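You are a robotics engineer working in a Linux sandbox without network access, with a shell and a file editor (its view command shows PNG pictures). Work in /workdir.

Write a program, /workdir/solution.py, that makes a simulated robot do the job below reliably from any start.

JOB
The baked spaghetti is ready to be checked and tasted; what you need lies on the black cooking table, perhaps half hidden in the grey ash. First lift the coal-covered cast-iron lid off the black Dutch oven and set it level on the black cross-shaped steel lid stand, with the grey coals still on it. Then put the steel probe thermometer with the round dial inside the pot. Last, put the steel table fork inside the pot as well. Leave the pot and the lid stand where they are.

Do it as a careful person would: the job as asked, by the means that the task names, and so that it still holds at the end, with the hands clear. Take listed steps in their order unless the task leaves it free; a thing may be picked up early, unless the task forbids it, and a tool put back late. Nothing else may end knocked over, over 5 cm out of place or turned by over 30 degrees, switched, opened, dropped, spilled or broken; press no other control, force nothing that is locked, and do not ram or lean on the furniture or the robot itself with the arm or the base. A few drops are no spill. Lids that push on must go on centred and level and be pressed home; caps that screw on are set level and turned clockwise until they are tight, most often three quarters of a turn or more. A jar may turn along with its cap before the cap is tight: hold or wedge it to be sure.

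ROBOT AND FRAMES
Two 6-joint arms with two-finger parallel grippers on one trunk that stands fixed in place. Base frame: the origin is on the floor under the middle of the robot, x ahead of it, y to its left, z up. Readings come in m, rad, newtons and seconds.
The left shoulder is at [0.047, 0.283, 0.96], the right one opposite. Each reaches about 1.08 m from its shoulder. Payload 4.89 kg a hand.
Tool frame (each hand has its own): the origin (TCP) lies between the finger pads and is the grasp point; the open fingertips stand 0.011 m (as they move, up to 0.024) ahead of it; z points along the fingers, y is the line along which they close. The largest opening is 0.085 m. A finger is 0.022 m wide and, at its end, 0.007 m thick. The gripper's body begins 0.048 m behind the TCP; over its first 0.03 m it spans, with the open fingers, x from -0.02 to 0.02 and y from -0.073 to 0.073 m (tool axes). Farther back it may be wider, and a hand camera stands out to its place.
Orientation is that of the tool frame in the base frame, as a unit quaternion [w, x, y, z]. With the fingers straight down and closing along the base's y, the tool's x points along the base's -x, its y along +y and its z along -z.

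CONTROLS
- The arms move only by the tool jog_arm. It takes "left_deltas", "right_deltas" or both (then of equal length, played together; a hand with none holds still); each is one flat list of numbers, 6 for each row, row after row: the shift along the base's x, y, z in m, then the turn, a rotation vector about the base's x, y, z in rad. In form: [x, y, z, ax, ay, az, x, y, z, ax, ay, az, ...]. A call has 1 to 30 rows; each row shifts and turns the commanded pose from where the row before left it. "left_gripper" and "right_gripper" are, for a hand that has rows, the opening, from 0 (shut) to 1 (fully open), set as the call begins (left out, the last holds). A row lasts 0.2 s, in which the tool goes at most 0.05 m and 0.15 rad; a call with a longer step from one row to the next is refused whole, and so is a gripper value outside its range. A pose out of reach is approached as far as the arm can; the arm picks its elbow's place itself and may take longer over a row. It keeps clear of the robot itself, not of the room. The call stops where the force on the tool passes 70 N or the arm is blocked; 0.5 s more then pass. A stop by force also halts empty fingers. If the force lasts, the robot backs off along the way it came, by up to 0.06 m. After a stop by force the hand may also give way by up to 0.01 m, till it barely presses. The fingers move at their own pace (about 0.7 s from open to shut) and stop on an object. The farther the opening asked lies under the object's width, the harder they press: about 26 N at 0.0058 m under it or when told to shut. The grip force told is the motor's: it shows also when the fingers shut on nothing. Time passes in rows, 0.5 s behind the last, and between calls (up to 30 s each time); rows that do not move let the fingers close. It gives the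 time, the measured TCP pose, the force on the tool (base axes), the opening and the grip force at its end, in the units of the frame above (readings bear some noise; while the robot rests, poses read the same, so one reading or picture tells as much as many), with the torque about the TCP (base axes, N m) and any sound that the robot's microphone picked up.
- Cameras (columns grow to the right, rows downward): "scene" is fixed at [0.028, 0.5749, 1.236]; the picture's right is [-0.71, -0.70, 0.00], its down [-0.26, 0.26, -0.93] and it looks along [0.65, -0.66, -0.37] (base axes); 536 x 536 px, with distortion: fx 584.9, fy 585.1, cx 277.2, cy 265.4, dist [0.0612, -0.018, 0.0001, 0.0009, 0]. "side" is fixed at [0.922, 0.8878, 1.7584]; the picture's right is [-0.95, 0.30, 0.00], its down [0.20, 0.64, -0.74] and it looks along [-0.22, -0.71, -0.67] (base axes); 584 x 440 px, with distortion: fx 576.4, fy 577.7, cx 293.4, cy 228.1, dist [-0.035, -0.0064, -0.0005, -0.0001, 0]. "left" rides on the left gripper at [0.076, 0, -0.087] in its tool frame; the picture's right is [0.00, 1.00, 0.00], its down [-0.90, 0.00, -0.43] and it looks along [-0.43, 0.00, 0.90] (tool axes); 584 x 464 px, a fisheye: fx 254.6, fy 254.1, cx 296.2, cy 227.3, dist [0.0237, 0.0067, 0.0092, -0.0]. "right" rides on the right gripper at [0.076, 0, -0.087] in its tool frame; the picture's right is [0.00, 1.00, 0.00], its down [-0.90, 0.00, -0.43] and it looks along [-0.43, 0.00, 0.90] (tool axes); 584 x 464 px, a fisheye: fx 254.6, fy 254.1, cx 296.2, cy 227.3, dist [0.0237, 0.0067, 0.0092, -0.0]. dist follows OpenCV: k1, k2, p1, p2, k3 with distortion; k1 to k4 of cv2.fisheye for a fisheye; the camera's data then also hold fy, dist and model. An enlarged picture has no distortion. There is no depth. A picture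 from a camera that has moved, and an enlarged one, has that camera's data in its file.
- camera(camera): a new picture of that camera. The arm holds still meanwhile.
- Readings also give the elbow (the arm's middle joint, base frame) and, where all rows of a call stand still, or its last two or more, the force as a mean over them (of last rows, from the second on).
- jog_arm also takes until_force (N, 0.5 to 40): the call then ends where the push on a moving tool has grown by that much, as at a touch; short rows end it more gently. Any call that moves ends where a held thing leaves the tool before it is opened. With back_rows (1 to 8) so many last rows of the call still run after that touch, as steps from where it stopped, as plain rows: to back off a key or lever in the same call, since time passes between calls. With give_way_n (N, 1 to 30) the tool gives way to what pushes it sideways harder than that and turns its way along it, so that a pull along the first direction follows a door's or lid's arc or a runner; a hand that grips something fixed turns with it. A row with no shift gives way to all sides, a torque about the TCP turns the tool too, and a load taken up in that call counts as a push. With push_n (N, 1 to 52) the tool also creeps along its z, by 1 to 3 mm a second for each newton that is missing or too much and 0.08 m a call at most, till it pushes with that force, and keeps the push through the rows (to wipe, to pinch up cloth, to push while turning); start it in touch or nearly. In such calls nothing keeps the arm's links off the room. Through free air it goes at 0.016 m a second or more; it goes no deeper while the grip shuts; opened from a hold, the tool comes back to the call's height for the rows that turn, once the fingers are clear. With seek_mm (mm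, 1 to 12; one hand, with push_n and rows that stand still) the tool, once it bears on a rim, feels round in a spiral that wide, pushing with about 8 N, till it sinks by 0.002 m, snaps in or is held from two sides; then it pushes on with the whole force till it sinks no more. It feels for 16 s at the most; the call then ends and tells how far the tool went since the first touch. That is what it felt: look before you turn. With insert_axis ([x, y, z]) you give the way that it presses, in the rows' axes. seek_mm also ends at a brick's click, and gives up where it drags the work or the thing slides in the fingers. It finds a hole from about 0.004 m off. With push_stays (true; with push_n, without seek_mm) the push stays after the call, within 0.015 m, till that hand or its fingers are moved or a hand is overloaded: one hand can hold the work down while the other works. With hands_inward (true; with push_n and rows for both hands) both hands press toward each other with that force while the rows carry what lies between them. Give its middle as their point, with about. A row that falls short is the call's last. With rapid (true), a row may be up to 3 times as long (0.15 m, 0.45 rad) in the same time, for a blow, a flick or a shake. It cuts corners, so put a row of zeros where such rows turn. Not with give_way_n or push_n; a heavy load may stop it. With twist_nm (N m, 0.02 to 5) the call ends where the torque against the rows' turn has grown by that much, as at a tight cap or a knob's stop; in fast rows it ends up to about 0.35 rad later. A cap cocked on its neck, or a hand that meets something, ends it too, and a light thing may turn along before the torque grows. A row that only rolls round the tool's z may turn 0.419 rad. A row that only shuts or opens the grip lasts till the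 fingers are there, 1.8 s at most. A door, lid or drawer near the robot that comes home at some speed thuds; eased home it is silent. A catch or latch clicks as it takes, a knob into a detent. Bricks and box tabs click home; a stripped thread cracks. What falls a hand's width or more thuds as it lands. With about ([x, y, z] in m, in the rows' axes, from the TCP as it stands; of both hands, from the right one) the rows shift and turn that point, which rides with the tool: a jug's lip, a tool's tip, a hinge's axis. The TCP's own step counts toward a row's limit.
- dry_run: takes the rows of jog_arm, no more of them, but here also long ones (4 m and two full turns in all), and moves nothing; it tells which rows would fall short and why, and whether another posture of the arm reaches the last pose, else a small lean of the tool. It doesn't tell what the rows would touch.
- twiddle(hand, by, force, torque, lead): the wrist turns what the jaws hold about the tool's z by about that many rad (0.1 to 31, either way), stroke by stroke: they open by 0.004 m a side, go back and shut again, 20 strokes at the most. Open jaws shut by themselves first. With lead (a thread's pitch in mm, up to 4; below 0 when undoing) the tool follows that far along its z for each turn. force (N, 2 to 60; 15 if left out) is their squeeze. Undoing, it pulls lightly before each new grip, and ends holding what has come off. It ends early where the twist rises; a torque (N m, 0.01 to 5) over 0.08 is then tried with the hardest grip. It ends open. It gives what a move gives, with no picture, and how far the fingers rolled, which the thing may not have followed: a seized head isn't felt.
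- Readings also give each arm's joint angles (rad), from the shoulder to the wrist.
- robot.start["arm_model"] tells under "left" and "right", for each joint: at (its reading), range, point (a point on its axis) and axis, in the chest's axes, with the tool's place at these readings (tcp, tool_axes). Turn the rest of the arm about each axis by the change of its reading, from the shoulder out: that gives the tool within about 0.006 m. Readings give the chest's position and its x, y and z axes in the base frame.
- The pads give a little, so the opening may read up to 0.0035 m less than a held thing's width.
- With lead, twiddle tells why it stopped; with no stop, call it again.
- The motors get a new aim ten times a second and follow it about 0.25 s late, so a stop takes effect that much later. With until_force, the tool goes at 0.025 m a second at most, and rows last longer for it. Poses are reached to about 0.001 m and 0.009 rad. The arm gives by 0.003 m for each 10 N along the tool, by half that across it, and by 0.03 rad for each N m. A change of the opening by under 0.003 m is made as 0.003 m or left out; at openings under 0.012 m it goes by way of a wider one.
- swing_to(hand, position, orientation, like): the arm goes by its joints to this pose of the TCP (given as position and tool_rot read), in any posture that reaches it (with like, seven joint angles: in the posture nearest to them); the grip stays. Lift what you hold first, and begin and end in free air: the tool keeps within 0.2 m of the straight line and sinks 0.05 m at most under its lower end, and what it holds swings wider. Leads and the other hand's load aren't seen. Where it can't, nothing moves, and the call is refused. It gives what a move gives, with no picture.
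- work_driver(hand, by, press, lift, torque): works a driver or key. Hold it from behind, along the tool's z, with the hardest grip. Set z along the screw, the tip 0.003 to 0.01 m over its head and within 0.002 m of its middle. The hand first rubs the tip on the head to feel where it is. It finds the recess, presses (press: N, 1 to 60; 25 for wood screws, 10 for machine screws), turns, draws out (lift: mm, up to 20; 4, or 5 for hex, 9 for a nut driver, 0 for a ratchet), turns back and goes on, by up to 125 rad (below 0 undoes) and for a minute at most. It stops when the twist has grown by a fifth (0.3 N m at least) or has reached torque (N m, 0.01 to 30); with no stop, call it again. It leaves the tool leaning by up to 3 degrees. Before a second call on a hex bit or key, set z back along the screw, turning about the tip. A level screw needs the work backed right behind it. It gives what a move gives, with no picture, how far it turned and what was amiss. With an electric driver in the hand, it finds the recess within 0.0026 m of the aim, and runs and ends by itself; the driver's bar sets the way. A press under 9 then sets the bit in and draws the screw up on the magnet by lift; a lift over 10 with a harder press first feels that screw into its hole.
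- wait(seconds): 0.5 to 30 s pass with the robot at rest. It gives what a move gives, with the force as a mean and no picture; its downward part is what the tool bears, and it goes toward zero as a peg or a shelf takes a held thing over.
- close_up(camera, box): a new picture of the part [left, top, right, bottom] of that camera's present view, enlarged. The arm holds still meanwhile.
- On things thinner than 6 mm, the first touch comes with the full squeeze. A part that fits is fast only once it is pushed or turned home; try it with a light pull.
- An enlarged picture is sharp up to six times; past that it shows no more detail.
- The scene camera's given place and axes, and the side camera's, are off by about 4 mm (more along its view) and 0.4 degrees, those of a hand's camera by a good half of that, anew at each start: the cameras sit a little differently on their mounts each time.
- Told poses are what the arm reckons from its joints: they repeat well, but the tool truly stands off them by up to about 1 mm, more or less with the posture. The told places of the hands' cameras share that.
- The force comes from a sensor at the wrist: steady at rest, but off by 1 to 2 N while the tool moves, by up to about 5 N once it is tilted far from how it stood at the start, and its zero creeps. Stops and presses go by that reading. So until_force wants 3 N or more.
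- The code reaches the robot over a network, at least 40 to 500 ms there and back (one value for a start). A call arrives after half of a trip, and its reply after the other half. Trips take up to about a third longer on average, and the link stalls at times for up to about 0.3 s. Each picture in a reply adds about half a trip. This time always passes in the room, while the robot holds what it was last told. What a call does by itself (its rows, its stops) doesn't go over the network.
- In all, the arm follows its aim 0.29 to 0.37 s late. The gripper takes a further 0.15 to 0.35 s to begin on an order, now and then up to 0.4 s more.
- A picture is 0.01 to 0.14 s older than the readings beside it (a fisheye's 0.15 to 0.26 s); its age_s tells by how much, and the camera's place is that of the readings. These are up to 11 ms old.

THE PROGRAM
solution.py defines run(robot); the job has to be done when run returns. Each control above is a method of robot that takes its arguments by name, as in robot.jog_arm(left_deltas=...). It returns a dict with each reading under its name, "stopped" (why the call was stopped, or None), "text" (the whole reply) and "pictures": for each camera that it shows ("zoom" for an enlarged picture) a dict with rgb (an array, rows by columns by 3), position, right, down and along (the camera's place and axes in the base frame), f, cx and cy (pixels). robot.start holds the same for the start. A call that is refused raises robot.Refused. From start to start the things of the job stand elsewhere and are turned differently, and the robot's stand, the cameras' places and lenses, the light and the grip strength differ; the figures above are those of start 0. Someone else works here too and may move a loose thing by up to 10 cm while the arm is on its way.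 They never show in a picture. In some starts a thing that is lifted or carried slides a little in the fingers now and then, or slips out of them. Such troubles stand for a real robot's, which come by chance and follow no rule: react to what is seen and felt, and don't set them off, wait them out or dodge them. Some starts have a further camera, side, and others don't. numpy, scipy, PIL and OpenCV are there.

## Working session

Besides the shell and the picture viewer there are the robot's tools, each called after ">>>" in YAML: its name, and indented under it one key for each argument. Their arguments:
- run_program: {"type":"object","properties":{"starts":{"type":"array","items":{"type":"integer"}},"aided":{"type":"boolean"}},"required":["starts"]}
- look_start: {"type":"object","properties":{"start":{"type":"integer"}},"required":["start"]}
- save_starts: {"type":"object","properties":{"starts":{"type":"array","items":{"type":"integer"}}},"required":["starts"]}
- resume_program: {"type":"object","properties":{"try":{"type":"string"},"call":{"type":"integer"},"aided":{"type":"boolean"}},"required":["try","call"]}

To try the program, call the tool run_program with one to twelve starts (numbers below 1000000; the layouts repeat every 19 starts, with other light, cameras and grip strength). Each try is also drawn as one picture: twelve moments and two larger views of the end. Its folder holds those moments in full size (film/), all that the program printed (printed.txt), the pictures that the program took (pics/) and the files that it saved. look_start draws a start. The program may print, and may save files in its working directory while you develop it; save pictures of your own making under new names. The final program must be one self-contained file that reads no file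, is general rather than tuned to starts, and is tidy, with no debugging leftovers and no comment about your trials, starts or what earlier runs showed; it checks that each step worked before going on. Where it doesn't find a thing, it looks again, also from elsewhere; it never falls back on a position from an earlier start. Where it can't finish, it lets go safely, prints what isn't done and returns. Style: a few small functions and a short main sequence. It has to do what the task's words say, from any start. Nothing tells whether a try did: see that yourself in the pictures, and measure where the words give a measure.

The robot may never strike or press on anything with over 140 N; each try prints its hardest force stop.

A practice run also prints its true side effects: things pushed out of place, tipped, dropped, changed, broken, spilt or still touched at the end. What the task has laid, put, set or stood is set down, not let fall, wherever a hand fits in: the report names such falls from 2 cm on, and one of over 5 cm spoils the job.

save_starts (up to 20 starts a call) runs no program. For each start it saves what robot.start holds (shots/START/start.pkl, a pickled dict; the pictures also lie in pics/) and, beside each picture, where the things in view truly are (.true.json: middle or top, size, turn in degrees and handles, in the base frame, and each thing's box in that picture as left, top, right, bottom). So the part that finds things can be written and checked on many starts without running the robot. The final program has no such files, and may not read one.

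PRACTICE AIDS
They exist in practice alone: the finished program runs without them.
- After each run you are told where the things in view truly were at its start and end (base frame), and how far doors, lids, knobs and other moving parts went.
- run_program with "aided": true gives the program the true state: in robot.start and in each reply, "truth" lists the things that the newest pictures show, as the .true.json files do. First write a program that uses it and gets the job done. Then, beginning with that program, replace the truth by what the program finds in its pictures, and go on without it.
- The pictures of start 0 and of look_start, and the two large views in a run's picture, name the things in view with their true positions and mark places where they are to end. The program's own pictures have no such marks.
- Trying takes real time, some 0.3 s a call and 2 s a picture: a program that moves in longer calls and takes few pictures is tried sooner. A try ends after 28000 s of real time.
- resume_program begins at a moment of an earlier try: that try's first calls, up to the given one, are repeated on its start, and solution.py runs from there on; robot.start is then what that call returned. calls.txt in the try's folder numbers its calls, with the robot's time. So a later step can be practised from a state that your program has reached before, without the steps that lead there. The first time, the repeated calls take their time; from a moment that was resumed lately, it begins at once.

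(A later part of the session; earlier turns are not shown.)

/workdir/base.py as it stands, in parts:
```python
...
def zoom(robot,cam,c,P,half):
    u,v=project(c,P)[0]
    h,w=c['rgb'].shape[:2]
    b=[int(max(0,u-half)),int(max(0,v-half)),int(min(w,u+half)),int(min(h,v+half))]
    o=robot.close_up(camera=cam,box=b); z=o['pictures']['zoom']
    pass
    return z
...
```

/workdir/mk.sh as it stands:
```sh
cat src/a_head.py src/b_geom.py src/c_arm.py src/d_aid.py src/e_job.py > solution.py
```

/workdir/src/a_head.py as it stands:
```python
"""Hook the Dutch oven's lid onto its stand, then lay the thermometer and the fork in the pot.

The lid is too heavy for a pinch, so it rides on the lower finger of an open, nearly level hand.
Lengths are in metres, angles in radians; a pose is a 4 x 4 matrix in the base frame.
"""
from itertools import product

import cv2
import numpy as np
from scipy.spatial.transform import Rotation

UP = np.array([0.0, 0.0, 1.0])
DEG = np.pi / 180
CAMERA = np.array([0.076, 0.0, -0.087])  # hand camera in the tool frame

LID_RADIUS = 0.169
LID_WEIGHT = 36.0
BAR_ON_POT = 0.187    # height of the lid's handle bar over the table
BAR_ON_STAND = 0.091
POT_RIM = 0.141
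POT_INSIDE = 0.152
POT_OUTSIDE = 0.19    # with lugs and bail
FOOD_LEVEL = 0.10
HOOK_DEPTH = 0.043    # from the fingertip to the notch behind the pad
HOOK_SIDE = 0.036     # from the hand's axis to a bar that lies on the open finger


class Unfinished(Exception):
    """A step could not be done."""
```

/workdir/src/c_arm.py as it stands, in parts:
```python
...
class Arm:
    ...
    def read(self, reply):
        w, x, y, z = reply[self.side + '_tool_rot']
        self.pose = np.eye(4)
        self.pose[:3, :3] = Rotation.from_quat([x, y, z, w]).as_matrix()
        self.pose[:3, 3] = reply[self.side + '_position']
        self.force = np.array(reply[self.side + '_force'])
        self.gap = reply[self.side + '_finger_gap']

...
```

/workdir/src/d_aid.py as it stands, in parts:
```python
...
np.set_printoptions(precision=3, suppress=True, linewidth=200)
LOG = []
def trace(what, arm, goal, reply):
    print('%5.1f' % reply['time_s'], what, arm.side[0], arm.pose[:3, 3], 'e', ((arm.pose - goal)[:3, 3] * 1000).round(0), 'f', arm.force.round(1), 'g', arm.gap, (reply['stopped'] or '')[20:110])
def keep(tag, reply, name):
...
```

```bash
cd /workdir && cat dev.py t2.py ortho.py mont.py; ls; ls runs | tail -30
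```

```text
import pickle,numpy as np,cv2,json,glob
from ortho import load
class Fake:
    class Refused(Exception): pass
    def __init__(s,n): s.start=load(n)
def things(s):
    th={}
    for f in glob.glob(f'shots/{s}/pics/*.true.json'):
        for t in json.load(open(f))['things']: th[t['name']]=t
    return th
from dev import *
from solution import *
import time
for s in range(19):
    r=Fake(s); T=things(s); arms=[Arm(r,'left'),Arm(r,'right')]
    bar=np.array(T['dutch oven lid']['handles'][0]); yaw=T['dutch oven lid']['yaw']*DEG
    goal=np.array(T['lid stand top']['top'])+[-0.012,0,0.054]
    dial=np.array(T['probe thermometer']['handles'][0]); fk=np.array(T['fork']['centre'])-[0.0675,0,0.004]
    pot=bar*[1,1,0]+0.7*UP
    rings=[post(pot,np.inf)]
    t=time.time(); print(s,end=' ')
    plan_lid(arms,bar,yaw,goal,rings+THERMOMETER.rings(dial,-np.pi/2)+FORK.rings(fk,0.))
    rings += [post(goal - 0.008 * UP, LID_RADIUS), (pot + POT_RIM * UP, POT_INSIDE, POT_OUTSIDE)]
    print('    ',end=''); c=plan_thing(arms,THERMOMETER,dial,-np.pi/2,pot,goal,rings,[])
    print('    ',end=''); plan_thing(arms,FORK,fk,0.,pot,goal,rings,THERMOMETER.rings(*c[4]))
print(time.time()-t)
import pickle,sys,numpy as np,cv2
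from base import project
def ortho(c,x0,x1,y0,y1,z,res):
    X,Y=np.meshgrid(np.arange(x1,x0,-res),np.arange(y1,y0,-res),indexing='ij')
    uv=project(c,np.stack([X.ravel(),Y.ravel(),np.full(X.size,z)],1)).astype(np.float32).reshape(*X.shape,2)
    return cv2.remap(np.ascontiguousarray(c['rgb']),uv[...,0],uv[...,1],cv2.INTER_LINEAR)
def load(s):
    st=pickle.load(open(f'shots/{s}/start.pkl','rb'))
    for c in st['pictures'].values():
        for k in('position','right','down','along'): c[k]=np.array(c[k])
    return st
def ray(c,u,v):
    x,y=(u-c['cx'])/c['f'],(v-c['cy'])/c.get('fy',c['f'])
    K=np.eye(3)
    if c.get('model')=='fisheye': x,y=cv2.fisheye.undistortPoints(np.array([[[x,y]]]),K,np.array(c['dist'],float))[0,0]
    elif c.get('model')=='radial': x,y=cv2.undistortPoints(np.array([[[x,y]]]),K,np.array(c['dist'],float))[0,0]
    d=x*c['right']+y*c['down']+c['along']; return d/np.linalg.norm(d)
if __name__=='__main__':
    st=load(0); ims=[]
    for n in('left','right'):
        im=ortho(st['pictures'][n],0.4,1.2,-0.9,0.6,0.70,0.002)[...,::-1].copy()
        for y in np.arange(-0.8,0.6,0.1): cv2.putText(im,'%.1f'%y,(int((0.6-y)/0.002)-10,12),0,0.35,(0,255,255)); cv2.line(im,(int((0.6-y)/0.002),14),(int((0.6-y)/0.002),22),(0,255,255))
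        for x in np.arange(0.5,1.2,0.1): cv2.putText(im,'-%.1f'%x,(0,int((1.2-x)/0.002)+4),0,0.35,(0,255,255))
        ims.append(im)
    cv2.imwrite('v/a.png',np.vstack(ims))
import sys,cv2,numpy as np
def mont(ims,cols,out,scale=1.0):
    h=max(i.shape[0] for i in ims); w=max(i.shape[1] for i in ims)
    rows=(len(ims)+cols-1)//cols
    M=np.zeros((rows*h,cols*w,3),np.uint8)
    for k,i in enumerate(ims):
        if i.ndim==2: i=cv2.cvtColor(i,cv2.COLOR_GRAY2BGR)
        M[k//cols*h:k//cols*h+i.shape[0],k%cols*w:k%cols*w+i.shape[1]]=i
    if scale!=1: M=cv2.resize(M,None,fx=scale,fy=scale,interpolation=cv2.INTER_AREA if scale<1 else cv2.INTER_CUBIC)
    cv2.imwrite(out,M)
if __name__=='__main__':
    mont([cv2.imread(f) for f in sys.argv[4:]],int(sys.argv[2]),sys.argv[1],float(sys.argv[3]))
base.py
dev.py
e1.py
e10.py
e11.py
e12.py
e13.py
e14.py
e2.py
e3.py
e4.py
e5.py
e6.py
e7.py
e8.py
e9.py
kin.py
mk.sh
mont.py
ortho.py
pics
plan2.py
runs
shots
solution.py
src
start0
summ.py
t1.py
t2.py
v
002_start0
003_start0
004_start0
005_start7
006_start1
006_start10
006_start19
006_start2
006_start26
006_start3
006_start4
006_start5
006_start6
006_start7
006_start8
006_start9
007_start0
008_start26
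009_start19
010_start19
010_start26
011_start7
012_start0
013_start0
013_start13
014_start0
015_start10
016_start10
017_start6
018_start9
```

>>> run_program:
  starts: [0]
  aided: true

```text
start 0: the program ran to its end; ended at 228 s after 91 calls; force stops 0; side effects: none; picture: runs/019_start0/film.png
truly, at the start (base frame, m): dutch oven lid middle [0.78, -0.179, 0.863], turned 91.0 degrees; lid stand top top [0.77, 0.16, 0.737], turned -135.0 degrees; probe thermometer middle [0.57, -0.071, 0.714], turned -90.0 degrees; dutch oven middle [0.782, -0.18, 0.777], turned 91.0 degrees; fork middle [0.61, 0.205, 0.71], turned 0.0 degrees; ashed coal middle [0.65, -0.204, 0.857], turned -106.0 degrees; ashed coal middle [0.657, -0.152, 0.857], turned 153.0 degrees; ashed coal middle [0.696, -0.214, 0.861], turned -76.0 degrees; ashed coal middle [0.688, -0.094, 0.86], turned -92.0 degrees; ashed coal middle [0.689, -0.269, 0.857], turned 163.0 degrees; wire bail middle [0.687, -0.18, 0.835], turned to -0.0 degrees (shut 0.0, open 90.0); ashed coal middle [0.726, -0.136, 0.861], turned -54.0 degrees; ashed coal middle [0.746, -0.225, 0.858], turned 38.0 degrees; ashed coal middle [0.738, -0.3, 0.86], turned -164.0 degrees; ashed coal middle [0.739, -0.058, 0.862], turned -12.0 degrees; ashed coal middle [0.782, -0.108, 0.861], turned -165.0 degrees
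truly, at the end (base frame, m): dutch oven lid middle [0.756, 0.162, 0.761], turned -154.0 degrees; lid stand top top [0.77, 0.16, 0.737], turned -135.0 degrees; probe thermometer middle [0.741, -0.174, 0.803], turned -83.0 degrees; dutch oven middle [0.782, -0.18, 0.777], turned 91.0 degrees; fork middle [0.823, -0.18, 0.806], turned 72.0 degrees
truly, parts that move: wire bail turns from 0 (shut) to 90 (open) degrees: -0 at the start, -0 to -0 on the way, -0 at the end; thermometer needle turns from -83 (shut) to 186 (open) degrees: -0.6 at the start, -0.6 to 30.8 on the way, 30.8 at the end
 [-0.5  0.1 -0.5] g 0.0851 
116.9 grip l [ 0.57  -0.008  0.727] e [0. 0. 1.] f [-0.5  0.4  2.8] g 0.0597 
122.5 move l [ 0.57  -0.008  0.917] e [0. 0. 0.] f [ 0.6  0.  -1. ] g 0.0597 
127.1 move l [ 0.735 -0.117  0.917] e [0. 0. 0.] f [ 0.1 -0.3 -0.1] g 0.0597 
135.1 move l [ 0.735 -0.117  0.844] e [-0. -0.  1.] f [-0.2 -0.6 -0.9] g 0.0597 
137.9 move l [ 0.735 -0.117  0.813] e [ 0. -0. 55.] f [-0.1 -0.1  0.3] g 0.0597 eft hand): the force on the tool changed by as much as was asked; the commanded pose now l
141.1 grip l [ 0.735 -0.117  0.813] e [-0. -0.  0.] f [ 0.1 -1.   0.3] g 0.0799 
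145.9 move l [ 0.735 -0.117  1.017] e [ 0. -0. -0.] f [ 0.3 -0.5 -0.5] g 0.0799 
148.1 swing l [ 0.759 -0.162  1.06 ] e [-0. -0.  0.] f [ 0.5  0.3 -0.8] g 0.0799 
152.1 swing l [0.605 0.236 0.979] e [-0.  0.  0.] f [-0.4  0.   0. ] g 0.0799 
157.1 swing l [0.586 0.186 0.979] e [-0.  0.  0.] f [ 0.8  0.2 -0.6] g 0.0799 
plan fork 0.00815275542116112 right [12.  0.] [ 0.028 -0.065  0.106] 75.0
162.2 swing l [0.42 0.5  1.22] e [0. 0. 0.] f [ 0.4 -0.7 -0.3] g 0.0799 
165.9 swing r [0.543 0.204 0.964] e [ 0. -1.  1.] f [0.  0.4 0.4] g 0.0851 
169.9 move r [0.543 0.205 0.803] e [ 1. -0. -0.] f [0.2 0.1 0.7] g 0.0403 
173.0 move r [0.542 0.204 0.753] e [-0. -1.  0.] f [0.4 0.4 0.8] g 0.0403 
178.4 move r [0.542 0.205 0.721] e [-0.  0.  4.] f [-0.3  0.1  1.3] g 0.0403 ight hand): the force on the tool changed by as much as was asked; the commanded pose now 
179.9 move r [0.542 0.205 0.724] e [-0. -0.  0.] f [0.1 0.4 0.3] g 0.0403 
182.9 grip r [0.542 0.205 0.724] e [-0. -0. -0.] f [-0.3  0.3  0.2] g 0.0112 
189.9 move r [0.415 0.231 0.904] e [ 0. -0.  1.] f [-0.3  0.1 -0.3] g 0.0112 
191.9 move r [0.415 0.231 0.915] e [ 0. -1.  1.] f [-0.3  0.7 -0.8] g 0.0112 
198.9 move r [ 0.679 -0.089  0.914] e [ 0. -0.  0.] f [ 0.5  0.2 -0.5] g 0.0112 
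204.0 move r [ 0.808 -0.245  0.914] e [ 0. -1.  0.] f [ 0.5  0.2 -0.5] g 0.0112 
211.9 move r [ 0.808 -0.245  0.841] e [ 1. -1.  1.] f [0.7 0.  0. ] g 0.0112 
214.5 move r [ 0.808 -0.245  0.82 ] e [ 1. -1. 65.] f [ 0.7 -0.3  1. ] g 0.0112 ght hand): the force on the tool changed by as much as was asked; the commanded pose now l
217.4 grip r [ 0.808 -0.246  0.819] e [-0. -1. -0.] f [ 1.1 -0.4  1. ] g 0.0314 
222.0 move r [ 0.808 -0.243  1.014] e [ 0.  1. -0.] f [ 0.6 -0.3 -0.4] g 0.0314 
224.4 swing r [ 0.754 -0.188  1.06 ] e [-0. -0.  1.] f [ 0.4 -0.2  0. ] g 0.0314 
227.6 swing r [ 0.42 -0.5   1.22] e [-0. -0.  0.] f [ 0.4 -0.4 -0.1] g 0.0314
```

View /workdir/runs/019_start0/film.png

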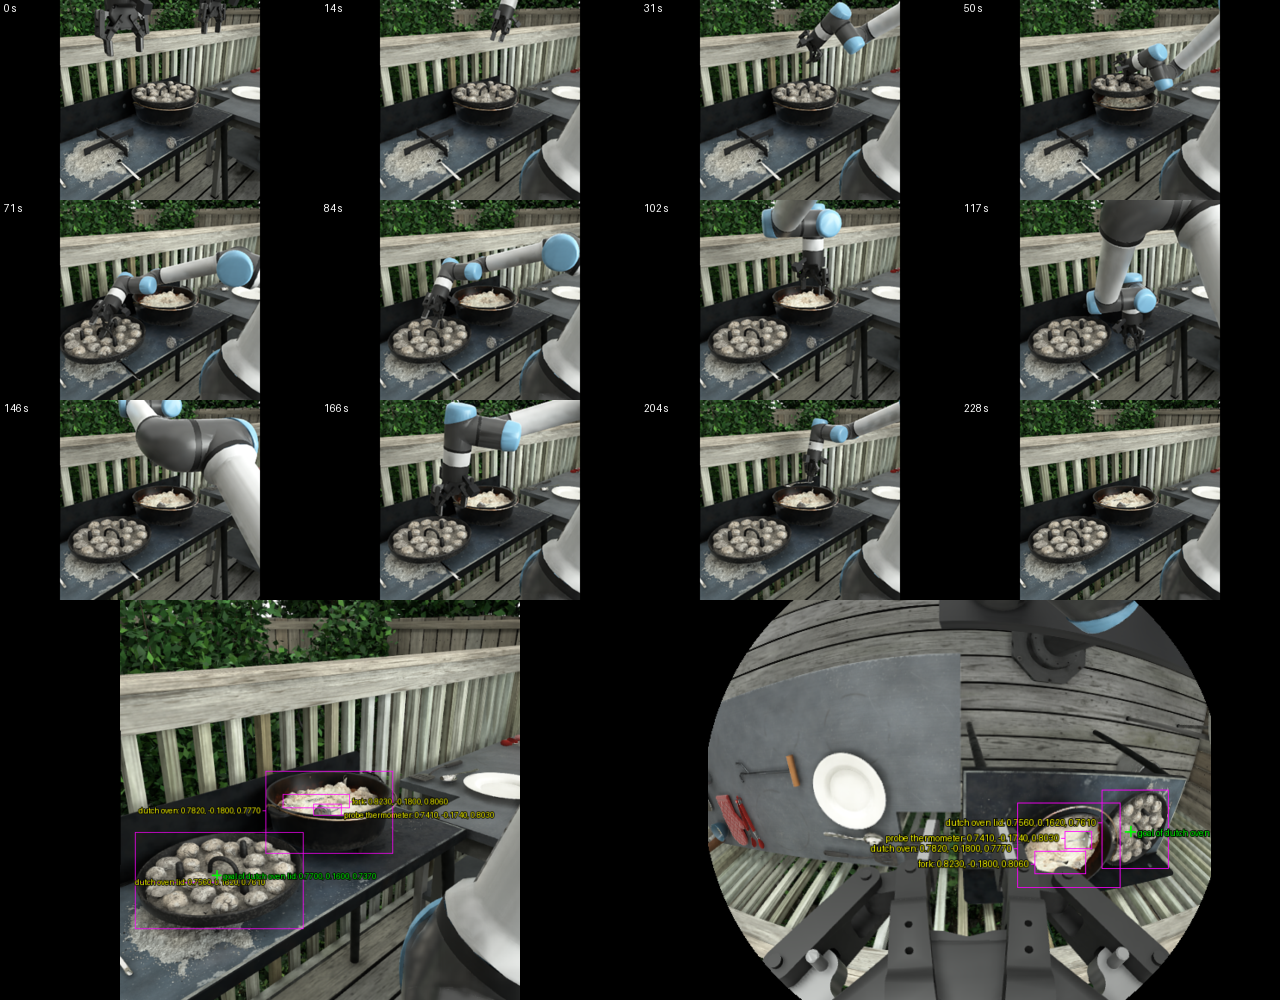

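```bash
cd /workdir && head -40 runs/019_start0/printed.txt; ls runs/019_start0 runs/019_start0/pics runs/019_start0/film
```

```text
  1.5 swing l [0.637 0.23  1.244] e [-0. -0. -1.] f [ 1.   0.6 -0.6] g 0.0851 
  4.0 swing r [ 0.637 -0.23   1.244] e [-0.  0. -1.] f [-0.4  0.7  0.6] g 0.0851 
  6.9 swing l [0.42 0.5  1.22] e [-0.  0. -0.] f [-0.1 -0.5 -0.3] g 0.0851 
  9.1 swing r [ 0.726 -0.145  1.12 ] e [-0.  1.  0.] f [-1.3  0.9  0.5] g 0.0851 
 13.6 swing r [ 0.757 -0.238  1.12 ] e [ 0. -0. -0.] f [1.1 0.7 0.3] g 0.0851 
 16.6 swing r [ 0.42 -0.5   1.22] e [-0.  0.  0.] f [0.4 0.2 0.2] g 0.0851 
 18.7 swing l [0.744 0.232 1.016] e [ 0. -1. -0.] f [ 0.6 -0.5  0.2] g 0.0851 
 23.2 swing l [0.703 0.121 1.017] e [-0. -0.  0.] f [ 1.2  0.1 -2. ] g 0.0851 
lid plan 0.011 right [-90.  90.  60. 115.] H 1
 27.6 swing l [0.42 0.5  1.22] e [-0.  0.  0.] f [ 0.4  0.  -0.5] g 0.0851 
 31.2 swing r [ 0.787 -0.179  1.053] e [-0.  0. -0.] f [-0.5  2.   0.8] g 0.0851 
 34.2 move r [ 0.758 -0.179  0.96 ] e [ 0. -0.  0.] f [-0.5  2.4  1.1] g 0.0851 
 42.2 move r [ 0.816 -0.179  0.901] e [ 0. -0.  0.] f [-0.8  2.5  0.8] g 0.0851 
 45.1 move r [ 0.825 -0.178  0.899] e [ 0. -0.  0.] f [-1.   2.7  1.1] g 0.0851 
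 50.0 move r [ 0.828 -0.179  0.955] e [  2.  -1. -10.] f [ -1.    2.9 -35. ] g 0.0855 
 57.1 move r [0.793 0.046 0.956] e [ 1.  1. -9.] f [  2.7   1.5 -34.8] g 0.0855 
 58.5 move r [0.793 0.046 0.956] e [ 1.  1. -9.] f [  2.6   1.5 -35. ] g 0.0855 
 65.4 move r [0.736 0.233 0.954] e [  0.   1. -10.] f [  3.1  -0.4 -35.6] g 0.0855 
 66.8 move r [0.736 0.233 0.954] e [  0.   1. -10.] f [  2.9  -0.4 -35.4] g 0.0855 
 71.0 move r [0.735 0.233 0.821] e [ -1.   1. -10.] f [  3.   -0.4 -35.4] g 0.0855 
 73.2 move r [0.737 0.202 0.821] e [ -1.   1. -10.] f [  2.8   0.  -35.4] g 0.0855 
 77.6 move r [0.737 0.202 0.802] e [-2.  1. -1.] f [ -0.8   0.7 -14.7] g 0.0851 
 83.7 move r [0.754 0.166 0.828] e [-1. -1.  0.] f [ 2.3 -0.1  0.2] g 0.0851 
 88.4 move r [0.766 0.139 1.06 ] e [ -2.  -0. -14.] f [ 3.  -0.4 -0.2] g 0.0851 
 91.6 swing r [ 0.542 -0.058  0.983] e [-0. -0.  0.] f [-0.3  0.9  0. ] g 0.0851 
 96.4 swing r [ 0.572 -0.101  0.983] e [ 0.  1. -0.] f [ 0.5  0.5 -0.1] g 0.0851 
plan probe thermometer 0.01781967270830017 left [0. 0.] [-0.045  0.062  0.126] -90.0
 99.7 swing r [ 0.42 -0.5   1.22] e [ 0. -0.  0.] f [ 0.4  0.4 -0.2] g 0.0851 
102.0 swing l [ 0.57  -0.008  0.966] e [-0. -0. -0.] f [ 0.4  0.  -0.2] g 0.0851 
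105.3 move l [ 0.57  -0.008  0.806] e [-0.  0.  0.] f [ 0.2 -0.1 -0.5] g 0.0851 
108.5 move l [ 0.57  -0.008  0.756] e [0. 0. 0.] f [ 0.  -1.1 -0.4] g 0.0851 
113.9 move l [ 0.57  -0.008  0.727] e [-0.  0.  1.] f [-0.5  0.1 -0.5] g 0.0851 
116.9 grip l [ 0.57  -0.008  0.727] e [0. 0. 1.] f [-0.5  0.4  2.8] g 0.0597 
122.5 move l [ 0.57  -0.008  0.917] e [0. 0. 0.] f [ 0.6  0.  -1. ] g 0.0597 
127.1 move l [ 0.735 -0.117  0.917] e [0. 0. 0.] f [ 0.1 -0.3 -0.1] g 0.0597 
135.1 move l [ 0.735 -0.117  0.844] e [-0. -0.  1.] f [-0.2 -0.6 -0.9] g 0.0597 
137.9 move l [ 0.735 -0.117  0.813] e [ 0. -0. 55.] f [-0.1 -0.1  0.3] g 0.0597 eft hand): the force on the tool changed by as much as was asked; the commanded pose now l
141.1 grip l [ 0.735 -0.117  0.813] e [-0. -0.  0.] f [ 0.1 -1.   0.3] g 0.0799 
145.9 move l [ 0.735 -0.117  1.017] e [ 0. -0. -0.] f [ 0.3 -0.5 -0.5] g 0.0799 
148.1 swing l [ 0.759 -0.162  1.06 ] e [-0. -0.  0.] f [ 0.5  0.3 -0.8] g 0.0799 
runs/019_start0:
calls.txt
film
film.png
log.pkl
pics
printed.txt
solution.py

runs/019_start0/film:
00_0s.png
01_14s.png
02_31s.png
03_50s.png
04_71s.png
05_84s.png
06_102s.png
07_117s.png
08_146s.png
09_166s.png
10_204s.png
11_228s.png

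runs/019_start0/pics:
000_left.json
000_left.png
000_right.json
000_right.png
000_scene.json
000_scene.png
000_side.json
000_side.png
002_left.json
002_left.png
003_zoom.json
003_zoom.png
005_right.json
005_right.png
006_zoom.json
006_zoom.png
010_right.json
010_right.png
011_zoom.json
011_zoom.png
014_right.json
014_right.png
015_zoom.json
015_zoom.png
019_left.json
019_left.png
020_zoom.json
020_zoom.png
022_left.json
022_left.png
023_zoom.json
023_zoom.png
029_right.json
029_right.png
030_zoom.json
030_zoom.png
052_right.json
052_right.png
053_zoom.json
053_zoom.png
055_right.json
055_right.png
057_zoom.json
057_zoom.png
062_left.json
062_left.png
063_zoom.json
063_zoom.png
072_left.json
072_left.png
073_zoom.json
073_zoom.png
081_left.json
081_left.png
082_zoom.json
082_zoom.png
084_left.json
084_left.png
085_zoom.json
085_zoom.png
088_left.json
088_left.png
089_zoom.json
089_zoom.png
094_right.json
094_right.png
095_zoom.json
095_zoom.png
107_right.json
107_right.png
108_zoom.json
108_zoom.png
115_right.json
115_right.png
116_zoom.json
116_zoom.png
```

```bash
cd /workdir && python3 -c "
import cv2,glob
for f in sorted(glob.glob('runs/019_start0/pics/*zoom.png')): print(f[-12:],cv2.imread(f).shape)
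"; python3 mont.py v/a.png 4 0.7 runs/019_start0/pics/*zoom.png
```

```text
003_zoom.png (584, 584, 3)
006_zoom.png (584, 584, 3)
011_zoom.png (584, 584, 3)
015_zoom.png (584, 584, 3)
020_zoom.png (584, 584, 3)
023_zoom.png (584, 584, 3)
030_zoom.png (584, 584, 3)
053_zoom.png (584, 584, 3)
057_zoom.png (584, 584, 3)
063_zoom.png (584, 584, 3)
073_zoom.png (584, 584, 3)
082_zoom.png (584, 584, 3)
085_zoom.png (584, 584, 3)
089_zoom.png (584, 584, 3)
095_zoom.png (584, 584, 3)
108_zoom.png (584, 584, 3)
116_zoom.png (584, 584, 3)
```

View /workdir/v/a.png

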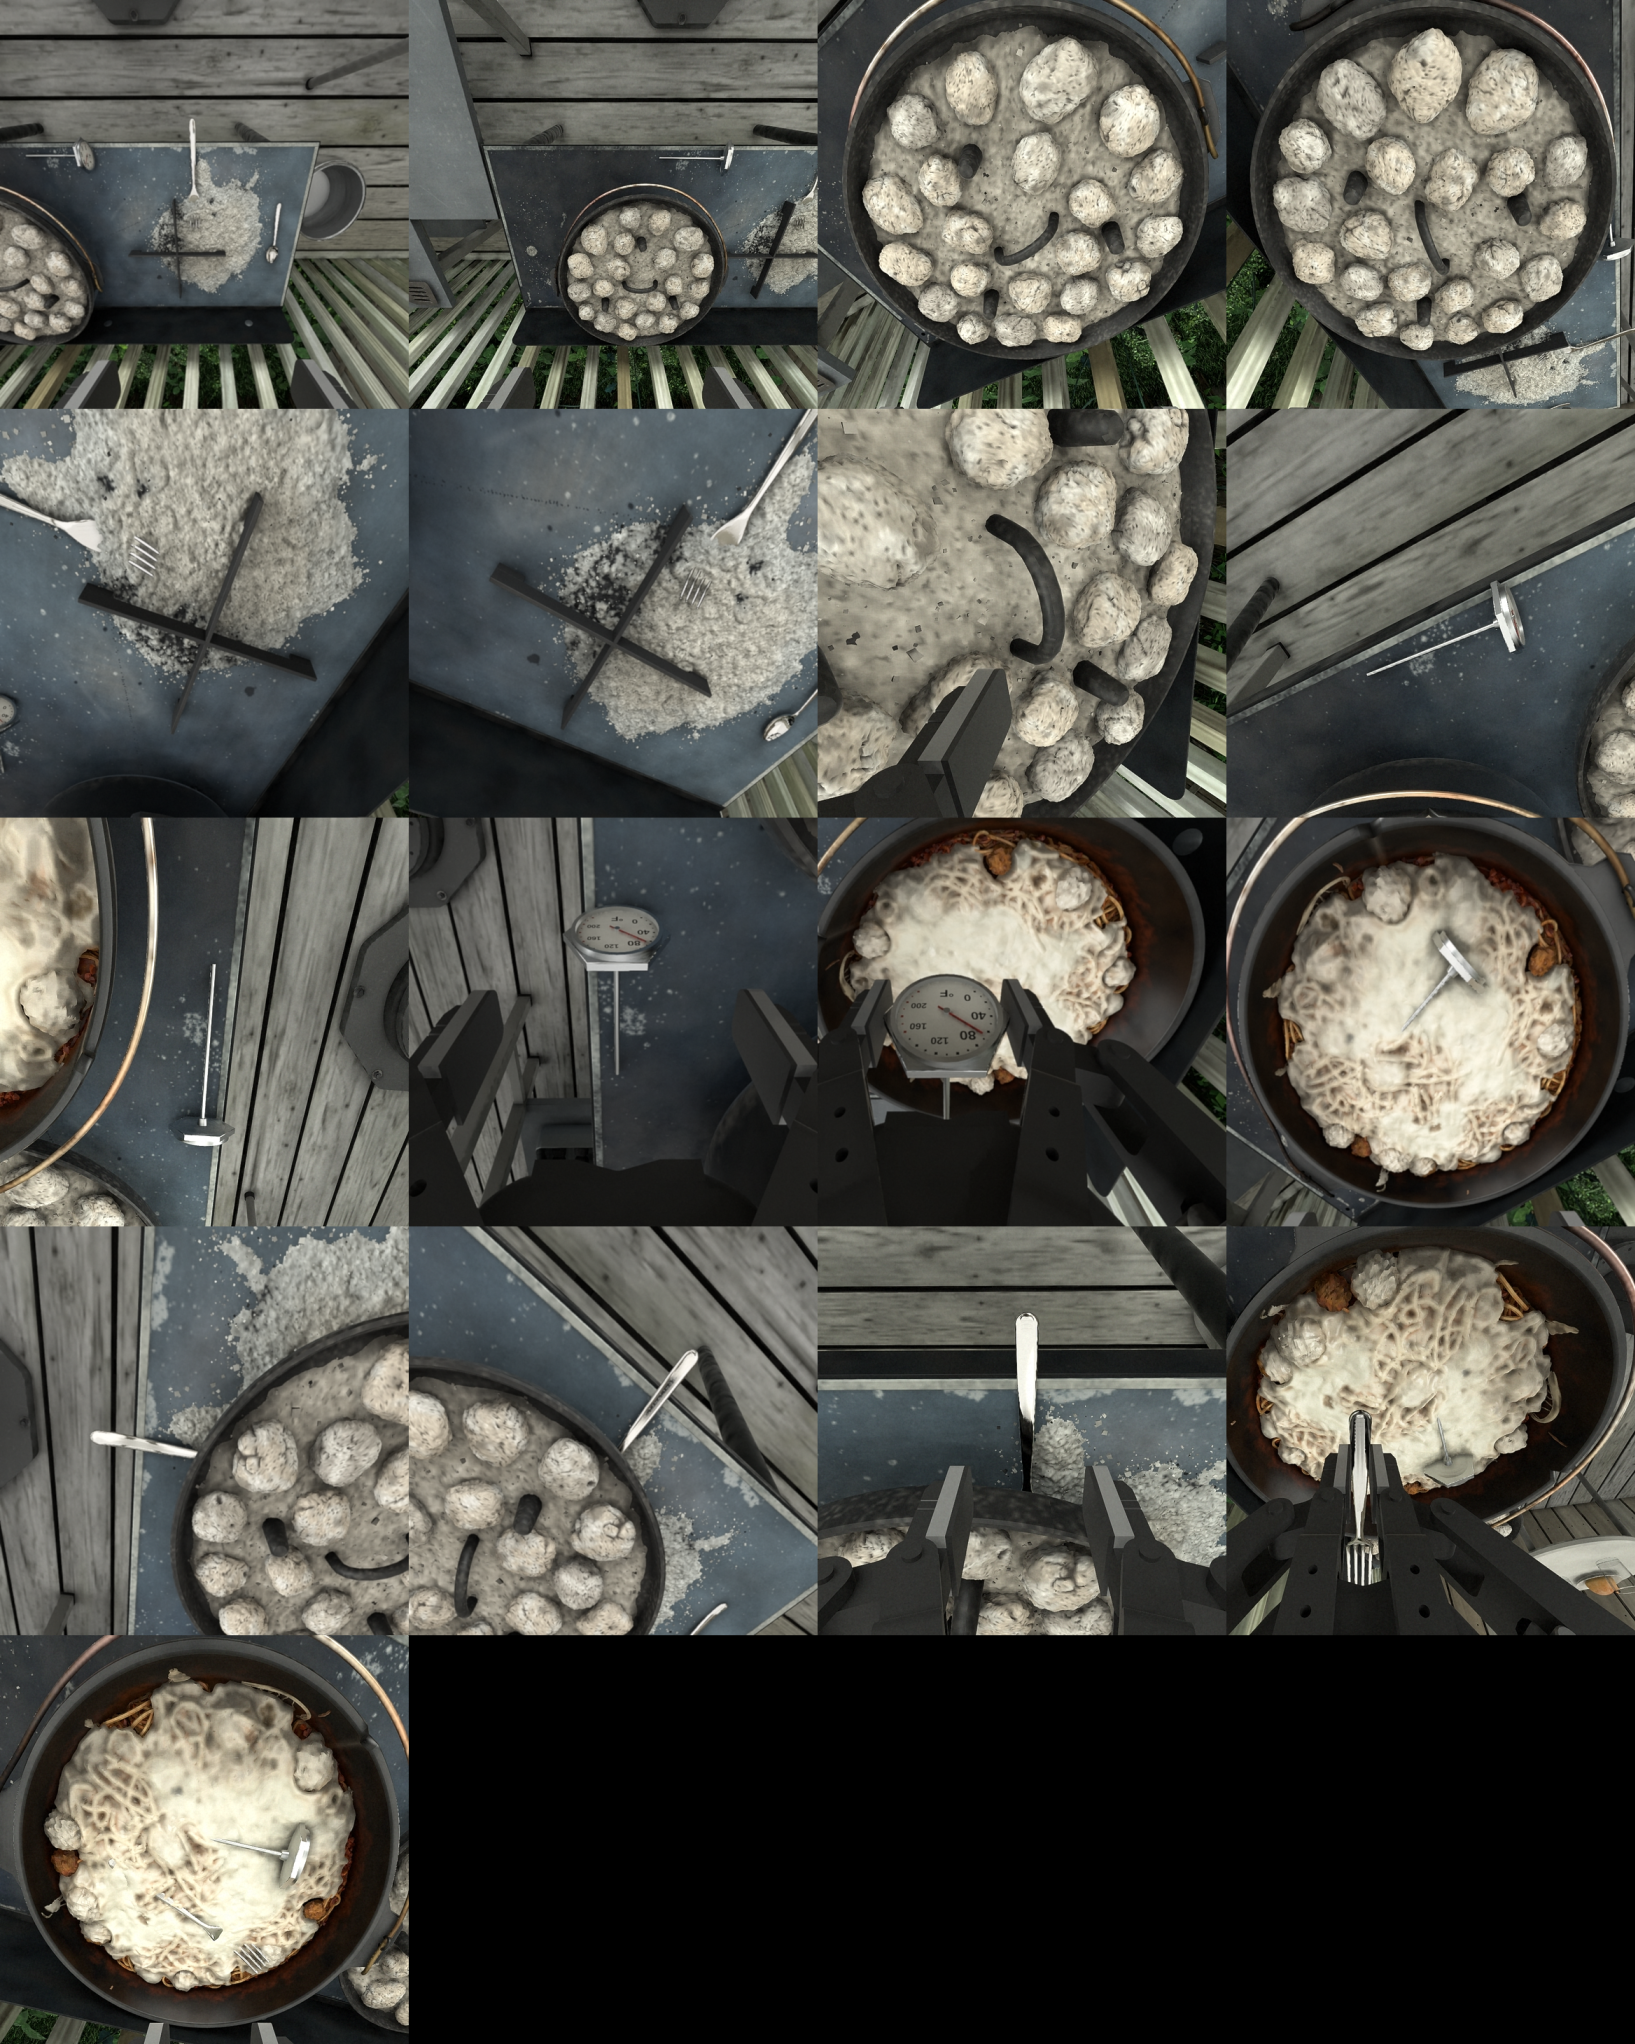

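```bash
cd /workdir && python3 - <<'E'
import re
s=open('src/d_aid.py').read()
s=s.replace("""(reply['stopped'] or '')[20:110])""","""(reply['stopped'] or '')[20:110], file=TRACE, flush=True)""").replace("LOG = []","LOG = []\nTRACE = open('trace.txt', 'w')")
open('src/d_aid.py','w').write(s)
E
sh mk.sh
```

```text
(no output)
```

>>> run_program:
  starts: [1,2,3,4,5,6]
  aided: true

```text
start 1: the program crashed; ended at 79 s after 33 calls; force stops 0; side effects: dutch oven lid is still touched; picture: runs/020_start1/film.png
truly, at the start (base frame, m): dutch oven lid middle [0.649, -0.236, 0.863], turned -177.0 degrees; lid stand top top [0.72, 0.26, 0.737], turned -135.0 degrees; probe thermometer middle [0.52, 0.029, 0.714], turned -90.0 degrees; dutch oven middle [0.65, -0.234, 0.777], turned -177.0 degrees; fork middle [0.561, 0.305, 0.71], turned 0.0 degrees; ashed coal middle [0.533, -0.172, 0.858], turned 158.0 degrees; ashed coal middle [0.522, -0.226, 0.856], turned -58.0 degrees; ashed coal middle [0.578, -0.236, 0.861], turned -74.0 degrees; ashed coal middle [0.575, -0.135, 0.86], turned -102.0 degrees; ashed coal middle [0.529, -0.281, 0.862], turned 79.0 degrees; ashed coal middle [0.61, -0.195, 0.858], turned -90.0 degrees; ashed coal middle [0.629, -0.145, 0.859], turned -136.0 degrees; ashed coal middle [0.607, -0.291, 0.861], turned 37.0 degrees; ashed coal middle [0.566, -0.331, 0.86], turned 0.0 degrees; ashed coal middle [0.676, -0.176, 0.86], turned 68.0 degrees; ashed coal middle [0.669, -0.109, 0.858], turned -28.0 degrees
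truly, at the end (base frame, m): dutch oven lid middle [0.709, 0.271, 0.761], turned 179.0 degrees; lid stand top top [0.72, 0.26, 0.737], turned -135.0 degrees; probe thermometer middle [0.52, 0.029, 0.714], turned -90.0 degrees; dutch oven middle [0.65, -0.234, 0.777], turned -177.0 degrees; fork middle [0.561, 0.305, 0.71], turned 0.0 degrees; ashed coal middle [0.753, 0.234, 0.756], turned 125.0 degrees; ashed coal middle [0.663, 0.219, 0.759], turned 33.0 degrees; ashed coal middle [0.741, 0.185, 0.761], turned 13.0 degrees; lid stand middle [0.72, 0.26, 0.719], turned -90.0 degrees; ashed coal middle [0.676, 0.149, 0.755], turned -119.0 degrees; ashed coal middle [0.638, 0.275, 0.759], turned -80.0 degrees; ashed coal middle [0.728, 0.139, 0.755], turned -18.0 degrees; ashed coal middle [0.787, 0.276, 0.758], turned 15.0 degrees; ashed coal middle [0.795, 0.175, 0.755], turned -110.0 degrees; ashed coal middle [0.672, 0.315, 0.756], turned -94.0 degrees; ashed coal middle [0.62, 0.182, 0.76], turned -7.0 degrees
truly, parts that move: wire bail turns from 0 (shut) to 90 (open) degrees: -0 at the start, -0 to -0 on the way, -0 at the end; thermometer needle turns from -83 (shut) to 186 (open) degrees: -0.6 at the start, -0.6 to -0.6 on the way, -0.6 at the end
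lid plan 0.027 left [ 90. -90.  66.   0.] H -87
Traceback (most recent call last):
  File "solution.py", line 447, in run
    lid = move_lid(arms, bar, yaw, stand, rings + THERMOMETER.rings(*told(THERMOMETER, pot[2])) + FORK.rings(*told(FORK, pot[2])))
  File "solution.py", line 348, in move_lid
    arm.go(*way_out[1:], speed=0.025, until_force=20)
    ~~~~~~^^^^^^^^^^^^^^^^^^^^^^^^^^^^^^^^^^^^^^^^^^^
  File "solution.py", line 181, in go
    raise Unfinished(f'the {self.side} arm was stopped on its way')
<run_path>.Unfinished: the left arm was stopped on its way

start 2: the program ran to its end; ended at 204 s after 89 calls; force stops 0; side effects: none; picture: runs/020_start2/film.png
truly, at the start (base frame, m): dutch oven lid middle [0.831, -0.273, 0.863], turned 180.0 degrees; lid stand top top [0.87, 0.21, 0.737], turned -135.0 degrees; probe thermometer middle [0.67, -0.021, 0.714], turned -90.0 degrees; dutch oven middle [0.832, -0.271, 0.777], turned 180.0 degrees; fork middle [0.71, 0.255, 0.71], turned 0.0 degrees; ashed coal middle [0.704, -0.256, 0.856], turned -61.0 degrees; ashed coal middle [0.709, -0.311, 0.862], turned 76.0 degrees; ashed coal middle [0.719, -0.203, 0.858], turned 155.0 degrees; ashed coal middle [0.76, -0.269, 0.861], turned -77.0 degrees; ashed coal middle [0.743, -0.363, 0.86], turned -3.0 degrees; ashed coal middle [0.762, -0.169, 0.86], turned -105.0 degrees; ashed coal middle [0.786, -0.326, 0.861], turned 34.0 degrees; ashed coal middle [0.794, -0.23, 0.858], turned -93.0 degrees; ashed coal middle [0.816, -0.181, 0.859], turned -139.0 degrees; ashed coal middle [0.8, -0.395, 0.857], turned -118.0 degrees; ashed coal middle [0.861, -0.214, 0.86], turned 65.0 degrees
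truly, at the end (base frame, m): dutch oven lid middle [0.863, 0.212, 0.761], turned 119.0 degrees; lid stand top top [0.87, 0.21, 0.737], turned -135.0 degrees; probe thermometer middle [0.798, -0.31, 0.807], turned -87.0 degrees; dutch oven middle [0.832, -0.271, 0.777], turned 180.0 degrees; fork middle [0.877, -0.272, 0.806], turned 90.0 degrees
truly, parts that move: wire bail turns from 0 (shut) to 90 (open) degrees: -0 at the start, -0 to -0 on the way, -0 at the end; thermometer needle turns from -83 (shut) to 186 (open) degrees: -0.6 at the start, -0.6 to 28.2 on the way, 28.2 at the end
lid plan 0.016 right [-90.  90.  60. -60.] H 90
plan probe thermometer 0.023412051183921166 right [0. 0.] [-0.032  0.03   0.126] -90.0
plan fork 0.007352735324203405 right [12.  0.] [ 0.045 -0.068  0.106] 90.0

start 3: the program ran to its end; ended at 207 s after 90 calls; force stops 0; side effects: dutch oven lid on the floor; coal on the floor; coal on the floor; coal on the floor; coal on the floor; coal on the floor; picture: runs/020_start3/film.png
truly, at the start (base frame, m): dutch oven lid middle [0.737, -0.304, 0.865], turned 94.0 degrees; lid stand top top [0.72, 0.11, 0.737], turned -135.0 degrees; probe thermometer middle [0.52, -0.121, 0.714], turned -90.0 degrees; dutch oven middle [0.737, -0.305, 0.777], turned 94.0 degrees; fork middle [0.56, 0.155, 0.71], turned 0.0 degrees; ashed coal middle [0.606, -0.336, 0.858], turned -103.0 degrees; ashed coal middle [0.654, -0.343, 0.862], turned -73.0 degrees; ashed coal middle [0.651, -0.399, 0.858], turned 166.0 degrees; ashed coal middle [0.612, -0.283, 0.858], turned 155.0 degrees; ashed coal middle [0.704, -0.352, 0.86], turned 41.0 degrees; ashed coal middle [0.681, -0.264, 0.863], turned -51.0 degrees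; ashed coal middle [0.701, -0.428, 0.861], turned -161.0 degrees; wire bail middle [0.642, -0.31, 0.835], turned to -0.0 degrees (shut 0.0, open 90.0); ashed coal middle [0.64, -0.224, 0.861], turned -89.0 degrees; ashed coal middle [0.749, -0.381, 0.862], turned -71.0 degrees; ashed coal middle [0.76, -0.431, 0.859], turned 122.0 degrees
truly, at the end (base frame, m): dutch oven lid middle [0.334, -0.258, 0.029], turned 15.0 degrees; lid stand top top [0.718, 0.11, 0.737], turned -135.0 degrees; probe thermometer middle [0.767, -0.038, 0.769], turned 62.0 degrees; dutch oven middle [0.735, -0.32, 0.777], turned 95.0 degrees; fork middle [0.689, -0.303, 0.804], turned -106.0 degrees
truly, parts that move: wire bail turns from 0 (shut) to 90 (open) degrees: -0 at the start, -0 to -0 on the way, -0 at the end; thermometer needle turns from -83 (shut) to 186 (open) degrees: -0.6 at the start, -0.6 to -0.5 on the way, -0.6 at the end
lid plan 0.016 right [-90.  90.  60.  15.] H 4
plan probe thermometer -0.05187728236813002 right [-24.   0.] [ 0.009 -0.051  0.126] 55.0
plan fork 0.008178555305240937 right [ 24. 180.] [-0.028  0.065  0.106] -105.00000000000001

start 4: the program crashed; ended at 68 s after 34 calls; force stops 0; side effects: dutch oven lid is still touched; picture: runs/020_start4/film.png
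truly, at the start (base frame, m): dutch oven lid middle [0.886, -0.323, 0.865], turned 93.0 degrees; lid stand top top [0.87, 0.16, 0.737], turned -135.0 degrees; probe thermometer middle [0.67, -0.071, 0.714], turned -90.0 degrees; dutch oven middle [0.887, -0.324, 0.777], turned 93.0 degrees; fork middle [0.71, 0.205, 0.71], turned 0.0 degrees; ashed coal middle [0.762, -0.301, 0.858], turned 157.0 degrees; ashed coal middle [0.755, -0.352, 0.858], turned -104.0 degrees
truly, at the end (base frame, m): dutch oven lid middle [0.833, 0.146, 0.764], turned 118.0 degrees; lid stand top top [0.862, 0.159, 0.737], turned -136.0 degrees; probe thermometer middle [0.67, -0.071, 0.714], turned -90.0 degrees; dutch oven middle [0.887, -0.324, 0.777], turned 93.0 degrees; fork middle [0.71, 0.205, 0.71], turned 0.0 degrees; ashed coal middle [0.899, 0.148, 0.766], turned 4.0 degrees; ashed coal middle [0.852, 0.199, 0.763], turned -155.0 degrees; ashed coal middle [0.906, 0.201, 0.766], turned 158.0 degrees; lid stand middle [0.862, 0.159, 0.719], turned -91.0 degrees; ashed coal middle [0.954, 0.181, 0.763], turned -89.0 degrees; ashed coal middle [0.801, 0.209, 0.765], turned -138.0 degrees; ashed coal middle [0.892, 0.256, 0.768], turned -167.0 degrees; ashed coal middle [0.875, 0.08, 0.763], turned -48.0 degrees; ashed coal middle [0.956, 0.123, 0.759], turned 98.0 degrees; ashed coal middle [0.823, 0.09, 0.757], turned 65.0 degrees; ashed coal middle [0.765, 0.162, 0.763], turned -29.0 degrees
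truly, parts that move: wire bail turns from 0 (shut) to 90 (open) degrees: -0 at the start, -0 to -0 on the way, -0 at the end; thermometer needle turns from -83 (shut) to 186 (open) degrees: -0.6 at the start, -0.6 to -0.6 on the way, -0.6 at the end
lid plan 0.022 right [-90. -90.  60.  25.] H 3
Traceback (most recent call last):
  File "solution.py", line 447, in run
    lid = move_lid(arms, bar, yaw, stand, rings + THERMOMETER.rings(*told(THERMOMETER, pot[2])) + FORK.rings(*told(FORK, pot[2])))
  File "solution.py", line 348, in move_lid
    arm.go(*way_out[1:], speed=0.025, until_force=20)
    ~~~~~~^^^^^^^^^^^^^^^^^^^^^^^^^^^^^^^^^^^^^^^^^^^
  File "solution.py", line 181, in go
    raise Unfinished(f'the {self.side} arm was stopped on its way')
<run_path>.Unfinished: the right arm was stopped on its way

start 5: the program crashed; ended at 66 s after 33 calls; force stops 0; side effects: dutch oven lid is still touched; picture: runs/020_start5/film.png
truly, at the start (base frame, m): dutch oven lid middle [0.748, -0.274, 0.863], turned 2.0 degrees; lid stand top top [0.82, 0.21, 0.737], turned -135.0 degrees; probe thermometer middle [0.62, -0.021, 0.714], turned -90.0 degrees; dutch oven middle [0.747, -0.275, 0.777], turned 2.0 degrees; fork middle [0.66, 0.255, 0.71], turned 0.0 degrees; ashed coal middle [0.626, -0.233, 0.86], turned 107.0 degrees; ashed coal middle [0.62, -0.292, 0.857], turned 30.0 degrees; ashed coal middle [0.632, -0.342, 0.862], turned 93.0 degrees; ashed coal middle [0.671, -0.283, 0.86], turned -163.0 degrees; ashed coal middle [0.656, -0.183, 0.857], turned 73.0 degrees; ashed coal middle [0.701, -0.24, 0.858], turned -52.0 degrees; ashed coal middle [0.673, -0.375, 0.856], turned -18.0 degrees; ashed coal middle [0.712, -0.19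, 0.861], turned -165.0 degrees; ashed coal middle [0.72, -0.333, 0.86], turned -112.0 degrees; ashed coal middle [0.721, -0.144, 0.857], turned 165.0 degrees; ashed coal middle [0.726, -0.4, 0.858], turned 152.0 degrees
truly, at the end (base frame, m): dutch oven lid middle [0.809, 0.22, 0.761], turned 2.0 degrees; lid stand top top [0.82, 0.21, 0.737], turned -135.0 degrees; probe thermometer middle [0.62, -0.021, 0.714], turned -90.0 degrees; dutch oven middle [0.747, -0.275, 0.777], turned 2.0 degrees; fork middle [0.66, 0.255, 0.71], turned 0.0 degrees; ashed coal middle [0.781, 0.16, 0.76], turned -113.0 degrees; ashed coal middle [0.848, 0.178, 0.757], turned 89.0 degrees; ashed coal middle [0.826, 0.129, 0.759], turned 43.0 degrees; lid stand middle [0.82, 0.21, 0.719], turned -90.0 degrees; ashed coal middle [0.88, 0.22, 0.76], turned 106.0 degrees; ashed coal middle [0.786, 0.094, 0.756], turned 151.0 degrees; ashed coal middle [0.732, 0.212, 0.758], turned -164.0 degrees; ashed coal middle [0.881, 0.117, 0.76], turned 77.0 degrees; ashed coal middle [0.763, 0.254, 0.756], turned -52.0 degrees; ashed coal middle [0.734, 0.119, 0.754], turned -18.0 degrees; ashed coal middle [0.853, 0.274, 0.761], turned -144.0 degrees
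truly, parts that move: wire bail turns from 0 (shut) to 90 (open) degrees: -0 at the start, -0 to -0 on the way, -0 at the end; thermometer needle turns from -83 (shut) to 186 (open) degrees: -0.6 at the start, -0.6 to -0.6 on the way, -0.6 at the end
lid plan 0.027 left [-90. -90.  66.   0.] H -88
Traceback (most recent call last):
  File "solution.py", line 447, in run
    lid = move_lid(arms, bar, yaw, stand, rings + THERMOMETER.rings(*told(THERMOMETER, pot[2])) + FORK.rings(*told(FORK, pot[2])))
  File "solution.py", line 348, in move_lid
    arm.go(*way_out[1:], speed=0.025, until_force=20)
    ~~~~~~^^^^^^^^^^^^^^^^^^^^^^^^^^^^^^^^^^^^^^^^^^^
  File "solution.py", line 181, in go
    raise Unfinished(f'the {self.side} arm was stopped on its way')
<run_path>.Unfinished: the left arm was stopped on its way

start 6: the program ran to its end; ended at 203 s after 90 calls; force stops 0; side effects: none; picture: runs/020_start6/film.png
truly, at the start (base frame, m): dutch oven lid middle [0.82, -0.371, 0.863], turned -180.0 degrees; lid stand top top [0.87, 0.16, 0.737], turned -135.0 degrees; probe thermometer middle [0.67, -0.071, 0.714], turned -90.0 degrees; dutch oven middle [0.821, -0.369, 0.777], turned -180.0 degrees; fork middle [0.71, 0.205, 0.71], turned 0.0 degrees; ashed coal middle [0.708, -0.301, 0.858], turned 155.0 degrees; ashed coal middle [0.693, -0.355, 0.856], turned -61.0 degrees; ashed coal middle [0.751, -0.267, 0.86], turned -105.0 degrees; ashed coal middle [0.698, -0.41, 0.862], turned 77.0 degrees; ashed coal middle [0.749, -0.367, 0.861], turned -76.0 degrees; ashed coal middle [0.783, -0.329, 0.858], turned -92.0 degrees; ashed coal middle [0.805, -0.279, 0.859], turned -139.0 degrees; ashed coal middle [0.733, -0.461, 0.86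], turned -3.0 degrees; ashed coal middle [0.776, -0.424, 0.861], turned 35.0 degrees; ashed coal middle [0.846, -0.245, 0.858], turned -30.0 degrees
truly, at the end (base frame, m): dutch oven lid middle [0.863, 0.162, 0.761], turned 118.0 degrees; lid stand top top [0.87, 0.16, 0.737], turned -135.0 degrees; probe thermometer middle [0.786, -0.406, 0.807], turned -88.0 degrees; dutch oven middle [0.821, -0.369, 0.777], turned -180.0 degrees; fork middle [0.867, -0.37, 0.806], turned 90.0 degrees
truly, parts that move: wire bail turns from 0 (shut) to 90 (open) degrees: -0 at the start, -0 to -0 on the way, -0 at the end; thermometer needle turns from -83 (shut) to 186 (open) degrees: -0.6 at the start, -0.6 to 28.2 on the way, 28.2 at the end
lid plan 0.018 right [-90.  90.  60. -65.] H 90
plan probe thermometer 0.023412051183921166 right [0. 0.] [-0.032  0.03   0.126] -90.0
plan fork 0.007352735324203405 right [12.  0.] [ 0.045 -0.068  0.106] 90.0
```

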